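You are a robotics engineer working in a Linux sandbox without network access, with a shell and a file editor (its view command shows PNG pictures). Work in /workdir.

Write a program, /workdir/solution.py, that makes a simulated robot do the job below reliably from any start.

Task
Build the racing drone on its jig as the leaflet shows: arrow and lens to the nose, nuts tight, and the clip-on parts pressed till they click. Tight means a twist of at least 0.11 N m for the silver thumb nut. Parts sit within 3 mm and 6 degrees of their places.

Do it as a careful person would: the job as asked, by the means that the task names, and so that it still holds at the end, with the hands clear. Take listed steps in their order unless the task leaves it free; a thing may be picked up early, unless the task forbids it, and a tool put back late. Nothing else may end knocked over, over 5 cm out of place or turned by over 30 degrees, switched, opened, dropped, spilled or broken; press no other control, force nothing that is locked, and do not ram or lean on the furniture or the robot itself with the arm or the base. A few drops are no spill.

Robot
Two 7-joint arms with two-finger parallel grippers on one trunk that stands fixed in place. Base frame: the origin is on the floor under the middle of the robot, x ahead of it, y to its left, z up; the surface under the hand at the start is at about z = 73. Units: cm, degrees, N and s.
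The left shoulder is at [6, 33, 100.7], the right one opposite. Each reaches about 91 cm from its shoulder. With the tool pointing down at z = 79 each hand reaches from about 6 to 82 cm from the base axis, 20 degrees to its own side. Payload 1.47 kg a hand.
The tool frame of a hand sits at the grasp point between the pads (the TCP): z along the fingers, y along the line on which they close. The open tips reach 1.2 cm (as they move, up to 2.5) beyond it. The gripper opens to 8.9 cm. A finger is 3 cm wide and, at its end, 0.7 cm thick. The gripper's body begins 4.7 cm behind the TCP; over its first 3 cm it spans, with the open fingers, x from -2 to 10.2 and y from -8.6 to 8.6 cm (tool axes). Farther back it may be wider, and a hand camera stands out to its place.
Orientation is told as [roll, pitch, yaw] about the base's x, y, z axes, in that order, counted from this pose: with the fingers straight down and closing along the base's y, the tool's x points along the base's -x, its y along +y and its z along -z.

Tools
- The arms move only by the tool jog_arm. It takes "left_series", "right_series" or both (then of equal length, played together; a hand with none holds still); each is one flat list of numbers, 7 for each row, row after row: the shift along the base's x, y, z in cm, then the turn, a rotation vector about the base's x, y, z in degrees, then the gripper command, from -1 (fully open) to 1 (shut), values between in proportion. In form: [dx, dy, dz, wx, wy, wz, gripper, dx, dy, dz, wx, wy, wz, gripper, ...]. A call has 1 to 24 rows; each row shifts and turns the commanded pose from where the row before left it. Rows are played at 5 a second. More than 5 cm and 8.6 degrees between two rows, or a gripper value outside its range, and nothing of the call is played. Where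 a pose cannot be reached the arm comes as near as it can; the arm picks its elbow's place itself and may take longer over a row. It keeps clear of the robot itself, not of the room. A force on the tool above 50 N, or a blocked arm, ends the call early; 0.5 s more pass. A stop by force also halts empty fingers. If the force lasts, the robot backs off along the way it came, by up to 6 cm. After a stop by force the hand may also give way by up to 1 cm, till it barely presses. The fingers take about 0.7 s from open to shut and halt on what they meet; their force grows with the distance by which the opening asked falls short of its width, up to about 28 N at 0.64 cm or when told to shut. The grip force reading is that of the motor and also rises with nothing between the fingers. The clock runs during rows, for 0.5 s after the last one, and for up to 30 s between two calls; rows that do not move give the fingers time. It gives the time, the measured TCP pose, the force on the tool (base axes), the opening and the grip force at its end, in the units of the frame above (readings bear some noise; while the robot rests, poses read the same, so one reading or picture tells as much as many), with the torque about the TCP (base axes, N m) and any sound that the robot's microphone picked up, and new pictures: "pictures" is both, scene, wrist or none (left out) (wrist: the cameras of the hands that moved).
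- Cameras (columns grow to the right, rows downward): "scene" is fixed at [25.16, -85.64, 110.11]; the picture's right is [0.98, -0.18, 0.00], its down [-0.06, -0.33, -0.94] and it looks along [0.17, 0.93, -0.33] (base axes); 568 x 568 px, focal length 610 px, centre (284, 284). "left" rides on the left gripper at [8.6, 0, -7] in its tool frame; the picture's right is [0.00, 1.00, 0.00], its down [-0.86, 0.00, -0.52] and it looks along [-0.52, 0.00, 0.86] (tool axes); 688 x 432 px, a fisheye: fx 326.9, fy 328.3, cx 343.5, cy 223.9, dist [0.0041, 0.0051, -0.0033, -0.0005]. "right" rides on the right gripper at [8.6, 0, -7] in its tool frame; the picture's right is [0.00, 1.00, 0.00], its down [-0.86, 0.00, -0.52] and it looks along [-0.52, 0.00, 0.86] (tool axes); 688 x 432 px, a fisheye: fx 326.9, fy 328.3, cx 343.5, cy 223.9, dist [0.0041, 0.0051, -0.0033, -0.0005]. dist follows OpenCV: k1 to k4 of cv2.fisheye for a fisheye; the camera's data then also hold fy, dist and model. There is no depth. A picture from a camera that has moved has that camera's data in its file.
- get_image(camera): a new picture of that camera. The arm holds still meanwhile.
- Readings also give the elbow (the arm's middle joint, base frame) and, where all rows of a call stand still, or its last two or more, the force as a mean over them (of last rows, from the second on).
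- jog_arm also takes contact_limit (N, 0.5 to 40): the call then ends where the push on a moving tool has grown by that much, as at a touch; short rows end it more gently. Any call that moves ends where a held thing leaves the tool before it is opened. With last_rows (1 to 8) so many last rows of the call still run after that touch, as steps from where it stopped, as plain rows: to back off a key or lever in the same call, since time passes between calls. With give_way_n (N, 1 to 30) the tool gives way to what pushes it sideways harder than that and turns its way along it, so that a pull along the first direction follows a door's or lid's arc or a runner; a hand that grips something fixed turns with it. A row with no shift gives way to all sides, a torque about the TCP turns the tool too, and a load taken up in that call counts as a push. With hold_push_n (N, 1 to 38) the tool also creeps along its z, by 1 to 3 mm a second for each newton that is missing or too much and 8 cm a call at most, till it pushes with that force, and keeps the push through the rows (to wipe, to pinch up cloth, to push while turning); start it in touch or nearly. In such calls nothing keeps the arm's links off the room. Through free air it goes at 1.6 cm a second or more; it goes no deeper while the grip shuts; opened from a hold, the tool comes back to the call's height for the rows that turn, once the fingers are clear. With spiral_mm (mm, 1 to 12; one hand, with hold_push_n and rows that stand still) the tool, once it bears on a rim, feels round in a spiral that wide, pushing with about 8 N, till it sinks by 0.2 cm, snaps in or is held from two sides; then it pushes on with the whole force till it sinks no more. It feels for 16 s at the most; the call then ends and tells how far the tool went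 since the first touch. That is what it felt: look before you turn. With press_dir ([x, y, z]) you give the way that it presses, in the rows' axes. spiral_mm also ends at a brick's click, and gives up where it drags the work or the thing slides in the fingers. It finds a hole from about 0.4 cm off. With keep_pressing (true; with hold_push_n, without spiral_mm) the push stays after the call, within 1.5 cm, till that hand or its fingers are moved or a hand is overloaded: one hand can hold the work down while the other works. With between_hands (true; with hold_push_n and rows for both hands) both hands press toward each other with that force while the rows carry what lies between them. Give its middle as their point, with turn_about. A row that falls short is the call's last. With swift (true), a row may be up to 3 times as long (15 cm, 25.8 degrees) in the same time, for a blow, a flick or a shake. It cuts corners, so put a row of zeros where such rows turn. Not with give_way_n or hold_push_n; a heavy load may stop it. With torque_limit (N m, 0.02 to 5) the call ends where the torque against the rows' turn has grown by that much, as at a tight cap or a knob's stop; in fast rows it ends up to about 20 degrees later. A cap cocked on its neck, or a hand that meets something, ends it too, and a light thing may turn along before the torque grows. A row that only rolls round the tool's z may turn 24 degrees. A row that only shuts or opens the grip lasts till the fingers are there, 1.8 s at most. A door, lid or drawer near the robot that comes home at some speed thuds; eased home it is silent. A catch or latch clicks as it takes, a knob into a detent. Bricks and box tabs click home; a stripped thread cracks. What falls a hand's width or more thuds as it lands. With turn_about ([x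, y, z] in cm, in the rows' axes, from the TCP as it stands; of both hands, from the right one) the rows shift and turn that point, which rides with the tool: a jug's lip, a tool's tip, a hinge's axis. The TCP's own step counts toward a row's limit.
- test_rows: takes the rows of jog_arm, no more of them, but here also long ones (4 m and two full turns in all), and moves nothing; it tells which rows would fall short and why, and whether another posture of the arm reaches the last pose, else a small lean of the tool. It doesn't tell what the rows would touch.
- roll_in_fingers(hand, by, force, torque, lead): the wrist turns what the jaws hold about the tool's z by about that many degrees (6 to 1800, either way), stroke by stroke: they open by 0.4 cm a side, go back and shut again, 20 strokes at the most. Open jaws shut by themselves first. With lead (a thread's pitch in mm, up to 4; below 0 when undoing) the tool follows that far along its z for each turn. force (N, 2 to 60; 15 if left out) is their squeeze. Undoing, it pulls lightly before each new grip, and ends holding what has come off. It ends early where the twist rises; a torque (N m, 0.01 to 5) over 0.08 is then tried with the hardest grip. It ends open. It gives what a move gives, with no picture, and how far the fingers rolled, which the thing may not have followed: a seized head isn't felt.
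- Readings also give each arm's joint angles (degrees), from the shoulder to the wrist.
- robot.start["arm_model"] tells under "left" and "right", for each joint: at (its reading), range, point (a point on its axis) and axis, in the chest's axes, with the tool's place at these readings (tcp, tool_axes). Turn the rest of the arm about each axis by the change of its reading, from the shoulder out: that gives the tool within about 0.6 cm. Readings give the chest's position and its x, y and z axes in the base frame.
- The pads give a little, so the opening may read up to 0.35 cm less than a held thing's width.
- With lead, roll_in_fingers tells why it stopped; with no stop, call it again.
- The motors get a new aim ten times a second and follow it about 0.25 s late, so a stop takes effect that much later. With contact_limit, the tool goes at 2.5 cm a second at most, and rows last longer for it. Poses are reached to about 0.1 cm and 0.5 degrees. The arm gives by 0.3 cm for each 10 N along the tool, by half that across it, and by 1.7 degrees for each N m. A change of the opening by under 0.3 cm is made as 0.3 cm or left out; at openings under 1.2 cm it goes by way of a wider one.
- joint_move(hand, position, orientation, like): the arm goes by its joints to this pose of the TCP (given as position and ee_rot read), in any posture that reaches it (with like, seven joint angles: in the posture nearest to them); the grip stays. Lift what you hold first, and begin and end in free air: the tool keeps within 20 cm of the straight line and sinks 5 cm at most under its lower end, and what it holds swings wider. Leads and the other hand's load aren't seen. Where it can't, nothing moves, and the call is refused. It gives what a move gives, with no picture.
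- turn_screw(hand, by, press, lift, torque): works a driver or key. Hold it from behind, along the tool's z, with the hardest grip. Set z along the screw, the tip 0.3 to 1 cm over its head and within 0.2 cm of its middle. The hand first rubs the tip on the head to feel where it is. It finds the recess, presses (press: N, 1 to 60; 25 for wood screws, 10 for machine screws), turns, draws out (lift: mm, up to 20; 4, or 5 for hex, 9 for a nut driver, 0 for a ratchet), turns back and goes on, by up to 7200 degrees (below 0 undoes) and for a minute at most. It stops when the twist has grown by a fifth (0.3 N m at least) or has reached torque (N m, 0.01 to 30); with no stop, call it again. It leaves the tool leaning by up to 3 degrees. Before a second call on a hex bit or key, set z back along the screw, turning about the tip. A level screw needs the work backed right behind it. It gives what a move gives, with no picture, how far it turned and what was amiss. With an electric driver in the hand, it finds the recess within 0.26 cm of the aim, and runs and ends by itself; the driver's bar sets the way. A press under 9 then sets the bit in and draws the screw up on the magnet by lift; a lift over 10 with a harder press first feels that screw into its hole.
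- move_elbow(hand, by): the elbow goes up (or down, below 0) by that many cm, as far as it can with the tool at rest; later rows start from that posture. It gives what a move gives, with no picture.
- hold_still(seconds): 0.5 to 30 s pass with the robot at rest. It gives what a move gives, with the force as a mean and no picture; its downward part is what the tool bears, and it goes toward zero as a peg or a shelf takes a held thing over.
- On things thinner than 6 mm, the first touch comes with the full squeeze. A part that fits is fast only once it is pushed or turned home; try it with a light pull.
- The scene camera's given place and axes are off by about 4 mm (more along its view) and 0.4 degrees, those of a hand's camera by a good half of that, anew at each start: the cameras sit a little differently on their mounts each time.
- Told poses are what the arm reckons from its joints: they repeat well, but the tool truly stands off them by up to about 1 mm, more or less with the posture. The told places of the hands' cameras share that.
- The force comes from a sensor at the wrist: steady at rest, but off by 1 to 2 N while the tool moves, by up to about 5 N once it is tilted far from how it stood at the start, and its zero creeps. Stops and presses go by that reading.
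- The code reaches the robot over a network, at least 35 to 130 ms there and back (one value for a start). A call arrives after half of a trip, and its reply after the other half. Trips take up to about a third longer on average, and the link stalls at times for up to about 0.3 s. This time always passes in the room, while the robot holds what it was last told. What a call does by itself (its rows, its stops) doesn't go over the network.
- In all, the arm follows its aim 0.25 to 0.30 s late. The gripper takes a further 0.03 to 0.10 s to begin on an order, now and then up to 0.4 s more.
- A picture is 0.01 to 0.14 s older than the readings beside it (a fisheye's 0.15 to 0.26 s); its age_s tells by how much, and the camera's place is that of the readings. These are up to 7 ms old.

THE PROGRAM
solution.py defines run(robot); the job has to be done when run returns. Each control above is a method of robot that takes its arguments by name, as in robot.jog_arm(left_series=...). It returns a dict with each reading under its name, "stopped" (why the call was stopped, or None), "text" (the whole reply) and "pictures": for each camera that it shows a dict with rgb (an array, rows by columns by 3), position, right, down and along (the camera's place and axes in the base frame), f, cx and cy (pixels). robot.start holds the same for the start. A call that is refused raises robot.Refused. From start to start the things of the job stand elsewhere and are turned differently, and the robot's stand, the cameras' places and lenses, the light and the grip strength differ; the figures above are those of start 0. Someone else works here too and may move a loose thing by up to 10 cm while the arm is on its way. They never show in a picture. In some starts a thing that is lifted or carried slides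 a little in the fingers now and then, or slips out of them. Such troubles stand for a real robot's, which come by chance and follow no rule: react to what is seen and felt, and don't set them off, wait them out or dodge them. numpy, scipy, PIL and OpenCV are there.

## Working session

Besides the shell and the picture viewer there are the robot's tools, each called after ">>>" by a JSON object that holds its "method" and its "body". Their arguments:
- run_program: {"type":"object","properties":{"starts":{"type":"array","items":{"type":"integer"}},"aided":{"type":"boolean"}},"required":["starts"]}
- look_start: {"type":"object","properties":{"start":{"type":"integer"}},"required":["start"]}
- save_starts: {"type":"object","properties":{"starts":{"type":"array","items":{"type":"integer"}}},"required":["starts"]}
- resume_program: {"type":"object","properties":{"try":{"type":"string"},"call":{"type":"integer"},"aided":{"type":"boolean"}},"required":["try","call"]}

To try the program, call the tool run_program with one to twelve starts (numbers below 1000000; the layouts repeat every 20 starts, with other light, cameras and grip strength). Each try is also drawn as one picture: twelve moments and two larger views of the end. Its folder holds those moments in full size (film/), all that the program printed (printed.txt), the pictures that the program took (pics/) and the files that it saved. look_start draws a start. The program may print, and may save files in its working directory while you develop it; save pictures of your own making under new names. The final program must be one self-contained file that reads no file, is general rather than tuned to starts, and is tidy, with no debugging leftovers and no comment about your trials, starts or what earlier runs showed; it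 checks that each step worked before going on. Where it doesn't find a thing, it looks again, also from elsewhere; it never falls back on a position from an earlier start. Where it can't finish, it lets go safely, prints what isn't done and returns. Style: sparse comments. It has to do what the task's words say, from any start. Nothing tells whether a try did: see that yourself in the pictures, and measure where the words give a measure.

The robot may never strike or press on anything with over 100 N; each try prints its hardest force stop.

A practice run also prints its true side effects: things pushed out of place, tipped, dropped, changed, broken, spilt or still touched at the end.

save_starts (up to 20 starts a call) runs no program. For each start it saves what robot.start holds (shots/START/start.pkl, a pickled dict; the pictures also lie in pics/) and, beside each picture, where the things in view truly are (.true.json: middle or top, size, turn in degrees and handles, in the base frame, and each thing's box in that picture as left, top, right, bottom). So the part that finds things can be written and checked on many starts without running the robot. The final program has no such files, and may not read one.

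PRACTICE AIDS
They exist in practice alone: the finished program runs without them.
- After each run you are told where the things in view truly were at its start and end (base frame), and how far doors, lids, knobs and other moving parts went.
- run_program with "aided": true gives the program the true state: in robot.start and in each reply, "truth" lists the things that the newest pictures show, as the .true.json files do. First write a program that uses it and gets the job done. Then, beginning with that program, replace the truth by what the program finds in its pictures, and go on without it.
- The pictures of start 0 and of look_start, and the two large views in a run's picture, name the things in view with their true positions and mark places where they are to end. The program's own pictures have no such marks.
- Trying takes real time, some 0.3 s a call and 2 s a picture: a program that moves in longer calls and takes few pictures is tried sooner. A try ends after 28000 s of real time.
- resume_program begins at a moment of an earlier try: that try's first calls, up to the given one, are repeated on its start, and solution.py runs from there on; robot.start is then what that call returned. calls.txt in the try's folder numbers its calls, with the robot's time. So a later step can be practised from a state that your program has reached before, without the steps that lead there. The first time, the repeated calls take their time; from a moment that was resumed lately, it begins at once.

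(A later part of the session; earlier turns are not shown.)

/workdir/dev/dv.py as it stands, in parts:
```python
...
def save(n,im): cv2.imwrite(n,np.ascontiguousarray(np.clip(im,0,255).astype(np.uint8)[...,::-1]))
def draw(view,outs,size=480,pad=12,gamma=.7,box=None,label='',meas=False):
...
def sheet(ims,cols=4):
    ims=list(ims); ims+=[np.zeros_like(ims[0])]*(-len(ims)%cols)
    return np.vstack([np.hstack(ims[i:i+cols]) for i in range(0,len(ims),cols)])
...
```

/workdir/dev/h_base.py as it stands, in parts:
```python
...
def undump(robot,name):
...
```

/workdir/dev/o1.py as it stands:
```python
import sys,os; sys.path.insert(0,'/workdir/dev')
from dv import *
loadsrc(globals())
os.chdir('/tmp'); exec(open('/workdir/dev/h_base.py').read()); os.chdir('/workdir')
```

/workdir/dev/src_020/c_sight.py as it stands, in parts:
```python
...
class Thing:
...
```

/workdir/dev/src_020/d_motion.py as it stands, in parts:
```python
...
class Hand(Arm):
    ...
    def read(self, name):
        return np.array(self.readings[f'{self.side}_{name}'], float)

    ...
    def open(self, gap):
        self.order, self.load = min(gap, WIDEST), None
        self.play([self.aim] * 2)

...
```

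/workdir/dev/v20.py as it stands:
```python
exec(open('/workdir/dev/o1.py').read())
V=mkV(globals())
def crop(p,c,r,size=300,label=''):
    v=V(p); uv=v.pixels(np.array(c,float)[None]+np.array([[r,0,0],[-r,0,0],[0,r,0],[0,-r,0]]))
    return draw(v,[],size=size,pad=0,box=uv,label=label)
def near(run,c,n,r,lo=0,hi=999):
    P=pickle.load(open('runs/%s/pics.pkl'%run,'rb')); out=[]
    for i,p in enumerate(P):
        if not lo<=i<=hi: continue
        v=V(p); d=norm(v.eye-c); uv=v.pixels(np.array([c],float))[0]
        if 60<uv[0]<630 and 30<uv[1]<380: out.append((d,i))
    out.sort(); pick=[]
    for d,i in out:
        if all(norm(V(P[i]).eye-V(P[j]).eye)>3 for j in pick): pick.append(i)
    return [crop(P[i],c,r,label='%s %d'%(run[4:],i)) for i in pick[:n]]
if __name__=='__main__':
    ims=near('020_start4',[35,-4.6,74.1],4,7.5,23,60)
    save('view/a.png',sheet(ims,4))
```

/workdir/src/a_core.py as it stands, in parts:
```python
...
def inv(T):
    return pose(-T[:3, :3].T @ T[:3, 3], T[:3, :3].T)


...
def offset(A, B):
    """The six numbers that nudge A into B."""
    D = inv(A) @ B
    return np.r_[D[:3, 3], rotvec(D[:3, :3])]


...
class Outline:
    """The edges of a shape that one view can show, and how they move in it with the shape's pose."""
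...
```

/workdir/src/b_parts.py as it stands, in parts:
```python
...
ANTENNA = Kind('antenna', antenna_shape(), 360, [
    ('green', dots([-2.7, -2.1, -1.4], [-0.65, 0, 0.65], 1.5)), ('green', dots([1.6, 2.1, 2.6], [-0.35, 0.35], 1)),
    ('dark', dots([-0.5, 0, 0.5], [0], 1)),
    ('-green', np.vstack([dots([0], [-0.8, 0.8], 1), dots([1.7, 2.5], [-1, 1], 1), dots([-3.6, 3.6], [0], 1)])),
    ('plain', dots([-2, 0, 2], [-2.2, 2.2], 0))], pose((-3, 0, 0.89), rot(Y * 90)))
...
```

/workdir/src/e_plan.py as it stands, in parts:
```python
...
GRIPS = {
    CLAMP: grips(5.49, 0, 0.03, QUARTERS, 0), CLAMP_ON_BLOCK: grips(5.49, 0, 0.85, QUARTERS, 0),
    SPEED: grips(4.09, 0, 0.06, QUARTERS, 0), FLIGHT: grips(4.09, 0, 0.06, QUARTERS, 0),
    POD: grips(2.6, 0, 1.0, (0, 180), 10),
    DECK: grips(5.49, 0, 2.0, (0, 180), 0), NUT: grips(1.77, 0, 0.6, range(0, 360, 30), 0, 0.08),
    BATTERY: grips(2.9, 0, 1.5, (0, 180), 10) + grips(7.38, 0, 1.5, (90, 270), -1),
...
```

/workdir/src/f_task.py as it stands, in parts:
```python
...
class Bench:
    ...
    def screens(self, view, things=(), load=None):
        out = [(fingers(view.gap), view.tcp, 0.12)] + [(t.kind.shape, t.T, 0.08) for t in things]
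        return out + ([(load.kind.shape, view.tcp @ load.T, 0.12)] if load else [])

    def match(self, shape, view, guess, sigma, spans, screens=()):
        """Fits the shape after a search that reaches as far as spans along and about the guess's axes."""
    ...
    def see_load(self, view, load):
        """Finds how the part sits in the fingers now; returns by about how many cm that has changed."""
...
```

```bash
cd /workdir && L=runs/023_start40/log.txt; awk '/step antenna/{f=1} f&&/^#/{print} /antenna won/{exit}' $L | cut -c1-150 | head -44
```

```text
# step antenna left 50
# spot antenna score 1.02 sup 0.75 [43.08 -4.77 73.03] -179.9
# touch -0.04 [ 0.03  0.03  0.1   0.17 -0.   -0.06]
# grip gap 1.48 [-0.03  0.02  0.09  0.17  0.    0.06]
# load sup 0.65/148 [-0.07  0.02 -0.01  0.   -0.03  0.14] sup 0.69/148 [-0.05  0.01 -0.1   0.02  0.89 -0.04]
# load sup 0.56/147 [-0.12 -0.   -0.01  0.19 -0.06 -1.03] sup 0.64/146 [-0.18 -0.01  0.19  0.37 -1.85 -1.66]
# jig sup 0.70/411 [-0.07 -0.05  0.02  0.01  0.03 -0.06]
# aligned [ 0.01 -0.04  0.93  0.16 -0.01  0.11]
# lowered [-0.01 -0.    0.61  0.24 -0.01  0.17] [-0.6  0.3  0.6]
# load sup 0.62/148 [-0.   -0.01  0.   -0.11 -0.05  0.05] sup 0.76/146 [ 0.06 -0.01  0.15 -0.12 -3.68 -0.43]
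# jig sup 0.73/423 [-0.02 -0.03  0.03  0.    0.02  0.01]
# aligned [ 0.18 -0.03  0.98 -0.07  0.24 -0.12]
# lowered [ 0.12 -0.05  0.58 -0.07  0.24 -0.22] [-0.7  0.1  1. ]
# load sup 0.69/147 [ 0.01 -0.01  0.   -0.13 -0.07 -0.01] sup 0.81/146 [ 0.06 -0.01  0.12 -0.19 -3.12 -0.41]
# jig sup 0.70/427 [-0.07 -0.03  0.01  0.01  0.03 -0.02]
# aligned [-0.11 -0.03  0.97 -0.02  0.14 -0.12]
# lowered [-0.1  -0.15  0.64 -0.1   0.14 -0.08] [-0.3  0.3  1.1]
# load sup 0.70/148 [ 0.01 -0.01  0.   -0.1  -0.1   0.17] sup 0.85/146 [ 0.11 -0.    0.16 -0.18 -4.74 -0.31]
# jig sup 0.70/431 [-0.05 -0.06  0.03  0.03 -0.    0.01]
# aligned [-0.    0.1   1.04  0.16  0.1   0.07]
# lowered [-0.    0.09  0.53  0.15  0.    0.07] [-0.4  0.6  1.3]
# load sup 0.71/148 [ 0.01 -0.    0.   -0.08 -0.07  0.13] sup 0.87/146 [ 0.11 -0.    0.14 -0.17 -4.69 -0.35]
# jig sup 0.69/429 [-0.06 -0.04  0.    0.03 -0.   -0.06]
# aligned [ 0.03 -0.14  0.97 -0.01  0.04  0.12]
# lowered [-0.01 -0.16  0.62 -0.01  0.04  0.12] [-0.4  0.3  1.2]
# load sup 0.70/148 [ 0.   -0.    0.   -0.06 -0.07 -0.06] sup 0.84/146 [ 0.11 -0.    0.13 -0.13 -4.79 -0.51]
# jig sup 0.73/429 [-0.05 -0.05  0.01  0.02  0.03 -0.06]
# aligned [ 0.27 -0.07  0.98  0.04 -0.02  0.2 ]
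# lowered [ 0.25 -0.11  0.62  0.04 -0.02  0.2 ] [-0.1  0.2  1.1]
# load sup 0.68/147 [-0.   -0.    0.   -0.07 -0.09 -0.09] sup 0.88/146 [ 0.06 -0.01  0.17 -0.09 -4.34 -0.66]
# jig sup 0.73/430 [-0.05 -0.03  0.03  0.04  0.02  0.02]
# aligned [-0.28 -0.04  0.97  0.01 -0.04 -0.11]
# lowered [-0.34 -0.09  0.59 -0.07 -0.04 -0.18] [-0.2  0.2  1. ]
# TROUBLE the antenna won't go on
```

```bash
cd /workdir && cat > dev/ld.py <<'EOF'
import sys,re,glob,collections,numpy as np
np.set_printoptions(precision=2,suppress=True,linewidth=170)
D=collections.defaultdict(list)
for r in sys.argv[1:]:
  for f in sorted(glob.glob('runs/%s_start*/log.txt'%r)):
    name=None; cur=None; L=[l for l in open(f) if l.startswith('#')]
    for i,l in enumerate(L):
        if l.startswith('# step'): name=' '.join(l.split()[2:-2]).replace('red ','').replace('blue ',''); k=0
        if l.startswith('# fetch'): name=None
        m=re.match(r'# load sup (\S+)/\d+ \[(.*?)\] sup (\S+)/\d+ \[(.*?)\]',l)
        if m and name:
            k+=1
            if k>2: continue
            nxt=next((x for x in L[i+1:] if x.startswith(('# load','# check','# TROUBLE'))),'')
            D[name,k].append((float(m[3])-float(m[1]),float(m[1]),np.array(m[4].split(),float),nxt.split()[1] if nxt else '',f[5:16]))
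for (name,k),v in sorted(D.items()):
    ok=[x for x in v if x[3]=='check' or k==1]; g=np.array([x[0] for x in ok]); W=np.array([x[2][[0,2,4]] for x in ok])
    print(name,k,len(ok),'/',len(v),'near %.2f gain p50 %.2f p95 %.2f max %.2f'%(np.median([x[1] for x in ok]),*np.percentile(g,[50,95,100])),'mean',np.median(W,0),'sd',W.std(0))
    if k==2:
        for x in v:
            if x[3]!='check' or x[0]>.09: print('     ',x[4],x[3],'gain %.2f near %.2f'%x[:2],x[2][[0,2,4]])
EOF
python dev/ld.py 019 023
```

```text
antenna 1 23 / 23 near 0.76 gain p50 0.04 p95 0.08 max 0.09 mean [-0.01 -0.03 -0.51] sd [0.12 0.12 2.43]
antenna 2 11 / 22 near 0.86 gain p50 -0.01 p95 0.04 max 0.07 mean [-0.02  0.07 -0.06] sd [0.04 0.09 0.97]
      019_start11 TROUBLE gain 0.04 near 0.09 [0.03 0.3  0.23]
      019_start11 load gain -0.01 near 0.57 [-0.07  0.01  1.68]
      019_start13 load gain -0.03 near 0.83 [-0.03  0.14 -0.86]
      019_start14 load gain -0.02 near 0.89 [ 0.06 -0.07 -1.01]
      019_start8/ load gain -0.08 near 0.59 [-0.02 -0.09  2.15]
      019_start9/ load gain 0.01 near 0.75 [-0.01  0.01 -0.54]
      023_start40 load gain 0.08 near 0.56 [-0.18  0.19 -1.85]
      023_start47 load gain 0.07 near 0.74 [-0.09  0.18 -0.78]
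      023_start56 load gain 0.01 near 0.83 [-0.03  0.01  1.01]
      023_start59 load gain 0.01 near 0.88 [-0.08  0.07  1.16]
      023_start59 load gain 0.02 near 0.57 [ 0.07 -0.06 -0.08]
arm 1 67 / 67 near 0.74 gain p50 0.00 p95 0.03 max 0.09 mean [ 0.01 -0.06  0.76] sd [0.14 0.16 1.09]
arm 2 64 / 64 near 0.77 gain p50 0.00 p95 0.15 max 0.20 mean [-0.01  0.02 -0.03] sd [0.03 0.05 1.01]
      019_start11 check gain 0.20 near 0.66 [0.02 0.05 2.76]
      019_start14 check gain 0.16 near 0.62 [-0.02  0.08  2.26]
      019_start14 check gain 0.20 near 0.59 [-0.    0.14  3.71]
      019_start15 check gain 0.17 near 0.68 [-0.    0.12  4.02]
battery 1 15 / 15 near 0.62 gain p50 0.03 p95 0.12 max 0.20 mean [-0.05 -0.02 -0.43] sd [0.18 0.1  2.46]
battery 2 14 / 15 near 0.73 gain p50 0.01 p95 0.10 max 0.12 mean [ 0.09 -0.08  0.3 ] sd [0.04 0.06 0.26]
      019_start8/ TROUBLE gain 0.15 near 0.52 [ 0.28 -0.1   0.52]
      023_start56 check gain 0.12 near 0.53 [ 0.2  -0.18  0.26]
camera pod 1 15 / 15 near 0.77 gain p50 0.02 p95 0.13 max 0.23 mean [-0.08  0.03  0.37] sd [0.2  0.15 0.99]
camera pod 2 14 / 15 near 0.76 gain p50 0.03 p95 0.19 max 0.21 mean [-0.04  0.07 -0.34] sd [0.05 0.06 1.07]
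      019_start9/ check gain 0.21 near 0.54 [0.05 0.14 1.53]
      023_start40 load gain 0.05 near 0.75 [-0.05  0.06 -0.46]
      023_start49 check gain 0.11 near 0.59 [-0.07  0.13 -2.32]
      023_start56 check gain 0.18 near 0.63 [-0.06  0.12 -1.33]
clamp plate 1 16 / 16 near 0.85 gain p50 -0.02 p95 0.01 max 0.02 mean [-0.06  0.1   0.15] sd [0.03 0.04 0.24]
clamp plate 2 16 / 16 near 0.84 gain p50 0.00 p95 0.06 max 0.08 mean [-0.04  0.04  0.04] sd [0.04 0.04 0.14]
deck 1 15 / 15 near 0.64 gain p50 0.01 p95 0.05 max 0.07 mean [-0.08  0.05 -0.1 ] sd [0.07 0.05 0.43]
deck 2 14 / 15 near 0.72 gain p50 0.00 p95 0.02 max 0.03 mean [-0.01  0.01  0.04] sd [0.01 0.01 0.14]
      023_start56 TROUBLE gain 0.27 near 0.45 [-0.01  0.26 -0.18]
flight board 1 17 / 17 near 0.72 gain p50 0.04 p95 0.17 max 0.43 mean [-0.06  0.09  0.61] sd [0.14 0.06 0.44]
flight board 2 16 / 16 near 0.71 gain p50 0.02 p95 0.14 max 0.19 mean [-0.06  0.06  0.14] sd [0.04 0.04 0.65]
      019_start13 check gain 0.12 near 0.60 [-0.09  0.12  0.6 ]
      019_start14 check gain 0.10 near 0.66 [-0.01  0.02  0.97]
      019_start9/ check gain 0.19 near 0.57 [-0.08  0.12  2.  ]
nut 1 58 / 58 near 0.80 gain p50 0.16 p95 0.26 max 0.31 mean [ 0.   -0.02  3.23] sd [0.07 0.06 0.74]
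nut 2 56 / 56 near 0.83 gain p50 0.05 p95 0.12 max 0.19 mean [-0.08  0.08  1.48] sd [0.08 0.09 1.54]
      019_start14 check gain 0.14 near 0.78 [-0.03  0.03  3.03]
      019_start15 check gain 0.14 near 0.79 [-0.08  0.07 -2.55]
      019_start6/ check gain 0.09 near 0.82 [ 0.02 -0.02  2.51]
      019_start6/ check gain 0.12 near 0.85 [-0.01  0.    2.58]
      019_start8/ check gain 0.09 near 0.84 [-0.17  0.15  0.8 ]
      019_start9/ check gain 0.19 near 0.65 [-0.26  0.29  0.51]
      023_start42 check gain 0.10 near 0.48 [-0.13  0.14  2.87]
      023_start47 check gain 0.09 near 0.82 [-0.16  0.16  1.42]
      023_start49 check gain 0.10 near 0.70 [ 0.12 -0.16  3.46]
      023_start56 check gain 0.11 near 0.82 [ 0.02 -0.04  2.48]
      023_start57 check gain 0.10 near 0.85 [-0.17  0.19  1.11]
propeller 1 50 / 50 near 0.76 gain p50 0.01 p95 0.11 max 0.18 mean [-0.02  0.01 -0.12] sd [0.05 0.05 0.61]
propeller 2 47 / 49 near 0.79 gain p50 0.01 p95 0.07 max 0.08 mean [ 0.    0.   -0.47] sd [0.04 0.04 1.19]
      023_start47 TROUBLE gain 0.25 near 0.62 [-0.18  0.21 -1.23]
      023_start47 load gain 0.10 near 0.73 [-0.13  0.17 -0.41]
speed board 1 16 / 16 near 0.55 gain p50 0.02 p95 0.12 max 0.14 mean [-0.06  0.1   0.14] sd [0.07 0.07 1.19]
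speed board 2 16 / 16 near 0.59 gain p50 0.04 p95 0.09 max 0.09 mean [-0.09  0.1   0.  ] sd [0.07 0.07 1.07]
      023_start49 check gain 0.09 near 0.46 [-0.19  0.23  0.43]
```

```bash
cd /workdir && cat > dev/an.py <<'EOF'
import sys,re,glob
for r in sys.argv[1:]:
  for f in sorted(glob.glob('runs/%s_start*/log.txt'%r)):
    on=False; out=''
    for l in open(f):
        if l.startswith('# step'):
            on='antenna' in l
            if on: out+='\n'+f[5:16]+' '+l.split()[3][0]+l.split()[4]
        if l.startswith('# fetch'): on=False
        if not on: continue
        v=[float(x) for x in re.findall(r'-?\d+\.\d*',l)]
        if l.startswith('# load'): out+=' {%.2f %+.2f t%.0f}'%(v[0],v[7]-v[0],v[12])
        if l.startswith('# lowered'): out+=' L(%.2f %.2f z%.2f)'%tuple(v[:3])
        if l.startswith('# felt'): out+=' F%.2f'%v[2]
        if l.startswith('# pressed'): out+=' P%s/%s'%tuple(l.split()[2:4])
        if l.startswith('# TROUBLE'): out+=' !'+l[22:35].strip()
    print(re.sub(r'(?<!\d)0\.','.',out[1:])[:900])
EOF
python dev/an.py 019 023
```

```text
019_start11 r50 {.80 +.02 t1} {.09 +.04 t0} !has slid in t
019_start11 l50 {.55 +.09 t8} {.57 -.01 t2} L(-.01 .03 z.54) {.56 +.01 t-1} L(.12 .01 z.52) {.59 -.01 t-1} L(-.12 .01 z.55) {.56 -.02 t-1} L(-.02 .15 z.50) {.54 +.00 t-1} L(-.03 -.16 z.52) {.52 +.01 t-2} L(.26 .01 z.52) {.55 -.01 t-0} L(-.32 .00 z.52) !won't go on
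019_start11 l50 {.71 +.07 t-3} {.84 +.00 t-1} L(.02 -.01 z.18) P15/1
019_start13 l50 {.70 +.03 t-1} {.83 -.03 t-1} L(-.05 .06 z.42) {.83 -.03 t-0} L(.09 -.01 z.41) F-.03 P15/1
019_start14 r50 {.76 +.05 t-1} {.89 -.02 t-1} L(-.02 .02 z.43) {.89 +.00 t-1} L(.10 .01 z.41) F-.05 P15/0 P24/0 P33/1
019_start15 l50 {.84 +.04 t1} {.86 -.02 t-0} L(.03 .06 z.16) P15/1
019_start6/ l50 {.70 +.06 t-1} {.84 +.07 t-2} L(-.00 -.05 z.19) P15/1

019_start8/ l50 {.72 +.08 t-4} {.59 -.08 t2} L(-.08 -.07 z.50) {.58 -.01 t-1} L(.07 .01 z.51) {.55 -.03 t-1} L(-.23 -.01 z.48) {.55 -.03 t-1} L(-.05 .10 z.46) {.50 +.02 t-1} L(-.07 -.12 z.50) {.50 +.01 t-0} L(.18 -.05 z.49) {.48 +.04 t0} L(-.30 -.03 z.49) !won't go on
019_start8/ l50 {.79 +.08 t-2} {.83 +.00 t0} L(-.02 -.05 z.40) F-.00 P15/1
019_start9/ l50 {.80 +.05 t-3} {.75 +.01 t-1} L(-.01 .09 z.51) {.75 +.00 t-0} L(.17 .05 z.54) {.78 +.01 t-0} L(-.11 .03 z.52) {.80 +.00 t-1} L(.02 .16 z.53) {.79 +.00 t-0} L(.01 -.06 z.48) {.78 -.01 t0} L(.29 .03 z.52) {.78 +.00 t-0} L(-.24 .13 z.50) !won't go on
019_start9/ l50 {.61 +.05 t-0} {.86 +.01 t0} L(.02 .02 z.18) P15/1
023_start40 l50 {.65 +.04 t1} {.56 +.08 t-2} L(-.01 -.00 z.61) {.62 +.14 t-4} L(.12 -.05 z.58) {.69 +.12 t-3} L(-.10 -.15 z.64) {.70 +.15 t-5} L(-.00 .09 z.53) {.71 +.16 t-5} L(-.01 -.16 z.62) {.70 +.14 t-5} L(.25 -.11 z.62) {.68 +.20 t-4} L(-.34 -.09 z.59) !won't go on
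023_start40 l50 {.67 -.02 t-1} {.87 -.01 t-0} L(.02 -.01 z.35) F.02 P15/0 P24/1
023_start42 l50 {.81 +.04 t1} {.86 -.01 t1} L(.00 -.02 z.15) P15/1
023_start44 l50 {.81 -.05 t-1} {.86 -.01 t0} L(.05 .04 z.14) P15/1
023_start47 l50 {.75 +.03 t2} {.74 +.07 t-1} L(-.12 -.04 z.44) {.65 +.10 t0} L(.06 -.03 z.11) P15/1
023_start49 l50 {.77 +.02 t-2} {.80 -.02 t-1} L(.02 -.03 z.10) P15/1
023_start56 l50 {.75 +.06 t0} {.83 +.01 t1} L(.02 .02 z.44) {.83 +.00 t1} L(.12 -.06 z.17) P15/1
023_start57 l50 {.80 +.03 t-2} !slipped out o
023_start57 l50 {.74 +.06 t-3} {.89 -.03 t-2} L(.08 .02 z.35) F-.03 P15/1
023_start59 l50 {.88 -.01 t-0} {.88 +.01 t1} L(-.04 -.01 z.50) {.60 -.01 t-0} L(.14 -.02 z.55) {.92 -.01 t-1} L(-.19 -.00 z.46) {.90 -.03 t-2} L(.01 .16 z.50) {.88 -.01 t-1} L(-.02 -.16 z.52) {.90 -.01 t-0} L(.23 -.17 z.49) {.88 +.00 t0} L(-.27 .01 z.53) !won't go on
023_start59 r50 {.78 +.03 t1} {.57 +.02 t-0} L(.02 -.03 z.43) {.89 +.00 t-1} L(.13 -.00 z.68) {.74 +.17 t0} !has slid in t
023_start59 l50 {.80 +.07 t2} {.88 +.00 t1} L(.03 -.03 z.36) F-.03 P15/1
```

```bash
cd /workdir && L=runs/023_start59/log.txt; awk '/step antenna/{f=1} f&&/ pic /{printf "%s ",$3} f&&/^# (step|TROUBLE|grip|jig)/{print} /antenna has slid/{exit}' $L | cut -c1-110
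cat > dev/v26.py <<'EOF'
exec(open('/workdir/dev/v20.py').read().split("if __name__")[0])
run=sys.argv[1]; P=pickle.load(open('runs/%s/pics.pkl'%run,'rb')); b=undump(None,'runs/%s/s7.pkl'%run); ims=[]
for i in map(int,sys.argv[2:]):
    p=P[i]; v=V(p); T=v.tcp@p['load'][1]; load=Thing(ANTENNA,p['load'][1])
    print(i,offset(inv(GRIPS[ANTENNA][-2].T)@ANTENNA.lies,load.T)); b.see_load(v,load); T=v.tcp@load.T
    ims.append(draw(v,[Outline(v,ANTENNA.shape,T,b.screens(v),400)],size=400,pad=40,label=str(i)))
save('view/a.png',sheet(ims,3))
EOF
```

```text
# step antenna left 50
80 # grip gap 1.52 [-0.03  0.01  0.01  0.17 -0.1   0.13]
81 82 # jig sup 0.76/434 [-0.02 -0.    0.03  0.03  0.02  0.08]
83 # jig sup 0.76/435 [ 0.04 -0.   -0.01 -0.01  0.03  0.06]
84 # jig sup 0.79/423 [-0.01  0.01  0.07  0.03  0.02  0.06]
85 # jig sup 0.79/424 [-0.01 -0.    0.03 -0.02  0.02  0.1 ]
86 # jig sup 0.81/427 [-0.02  0.04  0.01  0.03  0.    0.04]
87 # jig sup 0.79/427 [-0.01  0.03  0.02  0.01  0.    0.08]
88 # jig sup 0.79/426 [-0.01  0.05 -0.    0.02 -0.01  0.08]
# TROUBLE the antenna won't go on
# step antenna right 50
89 # grip gap 1.47 [-0.04  0.03  0.02  0.14 -0.1  -0.19]
90 91 # jig sup 0.72/430 [-0.05 -0.02  0.04  0.01  0.03  0.01]
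92 # jig sup 0.73/419 [-0.06  0.    0.09  0.03  0.04  0.02]
93 # TROUBLE the antenna has slid in the fingers
```

```bash
cd /workdir && wc -l src/*.py dev/h_*.py && ls runs | tail -12
```

```text
   416 src/a_core.py
   247 src/b_parts.py
   228 src/c_sight.py
   212 src/d_motion.py
   132 src/e_plan.py
   618 src/f_task.py
    54 dev/h_base.py
    20 dev/h_cal.py
    33 dev/h_e1.py
    17 dev/h_e2.py
     8 dev/h_e3.py
     4 dev/h_t.py
    50 dev/h_t1.py
  2039 total
022_start17
022_start19
022_start20
022_start24
023_start40
023_start42
023_start44
023_start47
023_start49
023_start56
023_start57
023_start59
```

```bash
cd /workdir && cat src/e_plan.py
```

```text
# ---------------------------------------------------------------- grips

LEANS = (0, 10, -10, 20, -20, 32, -32)


class Grip:
    """A hold on a lying part, with the finger tips at this point. A direct one takes the part straight to its place
    or, if it has fallen over, into a better way to lie; the others only serve to fetch it."""

    def __init__(self, width, tips, yaw, pitch, direct):
        self.width, self.pitch, self.direct, self.short, self.cost = width, pitch, direct, 0, abs(pitch) / 5
        self.T = pose(tips, tool(yaw, pitch)) @ pose((0, 0, -tip_reach(width)))


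def grips(width, x, z, yaws, steepest, low=None, pitches=LEANS):
    """Grips with the tips at (x, 0, z), direct up to the steepest lean. Leaning tips keep their lower corner at z or,
    on a round part, reach as far down its side as low allows."""
    out = []
    for yaw, pitch in product(yaws, pitches):
        edge = np.sign(pitch) * tool(yaw, pitch)[:, 0]
        corner, inset = z, 1.5
        if low is not None and pitch:
            corner = max(low, z - 1.5 * edge[2])
            inset = max((z - corner) / edge[2], 0.7)
        out.append(Grip(width, [x, 0, corner + inset * edge[2]] + (1.5 - inset) * edge, yaw, pitch, abs(pitch) <= steepest))
    return out


def righting_grips(kind, centre, width):
    """Grips on a fallen part that close along the axis about which it has to be turned.
    The turn may stop short by a few degrees, which the part then falls by itself."""
    out, tips, lying = [], fingers(width).corners, [Thing(kind, kind.lies)]
    for yaw, pitch in product((0, 180), LEANS + (44, 56)):
        options = []
        for depth, aside in product((0.8, 0.5, 0.3, 0), (0, -0.15, 0.4, -0.4, 0.9, -0.9)):
            place = carry(kind.lies, centre) + tool(yaw, pitch) @ [aside, 0, depth]
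            T = Grip(width, place, yaw, pitch, False).T
            if carry(T, tips)[:, 2].min() < 0.03 or hand_clearance(T, width + 0.6, lying)[0] < 0.05:
                continue
            for short in np.sign(T[1, 1]) * np.array([0, 12, 22]):
                turned = kind.better.lies @ inv(kind.lies) @ T @ pose(turn=rot(Y * short))
                part, tip, body = (carry(turned, points)[:, 2].min()
                                   for points in (carry(inv(T), kind.lying_shape.corners), tips, BODY.corners))
                grip = Grip(width, place, yaw, pitch, part < tip + 1.2 and body > min(part, tip) + 1.1)
                grip.short = short
                grip.cost += 12 * max(part - tip, 0) + abs(short) / 4 + 10 * (0.8 - depth) ** 2 + abs(aside)
                options.append(grip)
        out += sorted(options, key=lambda grip: (not grip.direct, grip.cost))[:1]
    return out


def hand_clearance(T, gap, things):
    """How far the fingers, and how far the hand's body, stay from the things."""
    out = []
    for part in (fingers(gap), BODY):
        least = 9.0
        for thing in things:
            between, shape = inv(T) @ thing.T, thing.kind.shape
            if norm(between[:3, 3]) < thing.kind.radius + (14 if part is not BODY else 24):
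                least = min(least, part.clearance(carry(between, shape.cloud)).min(),
                            shape.clearance(carry(inv(between), part.corners)).min())
        out.append(least)
    return out


QUARTERS = (0, 90, 180, 270)
GRIPS = {
    CLAMP: grips(5.49, 0, 0.03, QUARTERS, 0), CLAMP_ON_BLOCK: grips(5.49, 0, 0.85, QUARTERS, 0),
    SPEED: grips(4.09, 0, 0.06, QUARTERS, 0), FLIGHT: grips(4.09, 0, 0.06, QUARTERS, 0),
    POD: grips(2.6, 0, 1.0, (0, 180), 10),
    DECK: grips(5.49, 0, 2.0, (0, 180), 0), NUT: grips(1.77, 0, 0.6, range(0, 360, 30), 0, 0.08),
    BATTERY: grips(2.9, 0, 1.5, (0, 180), 10) + grips(7.38, 0, 1.5, (90, 270), -1),
    ANTENNA: grips(1.8, -2.0, 0.55, (0, 180), -1) + grips(1.45, 0.9, 0.2, [0], 56, pitches=(50, 56))}
for _kind in ARMS.values():
    GRIPS[_kind] = (grips(1.47, 3.5, 0.08, [0], 20) + grips(1.47, 3.5, 0.08, [180], -1)
                    + grips(2.7, MOTOR, 1.0, (45, 90, 135, 225, 270, 315), -1, 0.55))
for _kind in PROPELLERS.values():
    GRIPS[_kind] = grips(1.36, 0, 0.82, range(0, 360, 30), 20, 0.78)


# The sides that a part may fall on, each righted by way of the one before it, and where and how wide it is held.
FALLS = [*((arm, [side], (MOTOR, 0, 1.46), 2.7, colour) for colour, arm in ARMS.items() for side in (Y, -Y)),
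         (NUT, [X - Z, X, Z], (0, 0, 0.82), 1.77, 'odd'),
         *((POD, [side], (0.5, 0, 1.4), 2.95, 'orange') for side in (Y, -Y)),
         *((POD, sides, (0, 0, 1.3), 2.6, 'orange') for sides in ([X - Z], [-X, Z])),
         (DECK, [Y], (0, 0, 2.93), 8.3, 'dark'), (DECK, [X], (-POST, 0, 2.93), 6.78, 'dark'),
         (BATTERY, [X], (0, 0, 1.5), 2.9, 'yellow')]
for _kind, _sides, _centre, _width, _colour in FALLS:
    for _side in _sides:
        _kind = fallen_kind(_kind, _side, _centre, _colour)
        GRIPS[_kind] = righting_grips(_kind, _centre, _width)
        if _kind.better in ARMS.values():
            _bar = carry(_kind.lies, (3.7, 0, 0.36)) * [1, 1, 0.3]
            GRIPS[_kind] += [Grip(0.72, _bar, yaw, 0, False) for yaw in (90, 270)]


def rests(name, fallen=False):
    """The ways in which this part may lie; it is set down in the first."""
    return [kind for kind in GRIPS if kind.name == name and (fallen or kind.better is None)]


class Step:
    """One part's place, told in the frame of the jig or of the part that an earlier step, the host, put in.
    Above that place the part meets posts, pins or a rim at the entries, and a clip or thread at stop."""

    def __init__(self, kind, place, yaw, entries, stop=0.0, clips=False, host=None):
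        self.kind, self.stop, self.clips, self.host = kind, stop, clips, host
        self.part, self.regrips, self.roomy = None, 0, {}
        self.entries = [z - place[2] for z in entries]
        period = 30 if kind is NUT or kind in PROPELLERS.values() else 90 if kind is ANTENNA else kind.period
        self.goals = [pose(place, yaw + float(angle)) for angle in range(0, 360, period)]


def leaflet_steps():
    colours, both = ('blue', 'red') * 2, (POST_TIP, PIN_TIP)
    stack, rim = PLATE_TOP + 0.9, PLATE_TOP + SOCKET_DEPTH
    arms = [Step(ARMS[colours[k]], (a * POST, b * POST, PLATE_TOP + 0.03), 45 + 90 * k, both)
            for k, (a, b) in enumerate(CORNERS)]
    deck = Step(DECK, (0, 0, stack), 0, [POST_TIP, POST_TIP - 2.8])
    return arms + [
        Step(CLAMP, (0, 0, stack - 0.3), 0, both),
        Step(SPEED, (0, 0, stack), 0, [PIN_TIP]),
        Step(FLIGHT, (0, 0, stack + 0.8), 0, [PIN_TIP]),
        Step(ANTENNA, (TAIL_SOCKET, 0, PLATE_TOP + 0.03), 0, [rim], 0.17, True),
        Step(POD, (NOSE_SOCKET, 0, PLATE_TOP + 0.03), 0, [rim], 0.15, True),
        deck,
        *(Step(NUT, (a * POST, b * POST, stack + 3.05), 0, [POST_TIP], 0.6) for a, b in CORNERS),
        Step(BATTERY, (0, 0, 3.1), 0, [3.5], 0.16, True, deck),
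        *(Step(PROPELLERS[colour], (MOTOR, 0, 2.29), 0, [SHAFT_TIP], 0.22, True, arm)
          for colour, arm in zip(colours, arms))]
```

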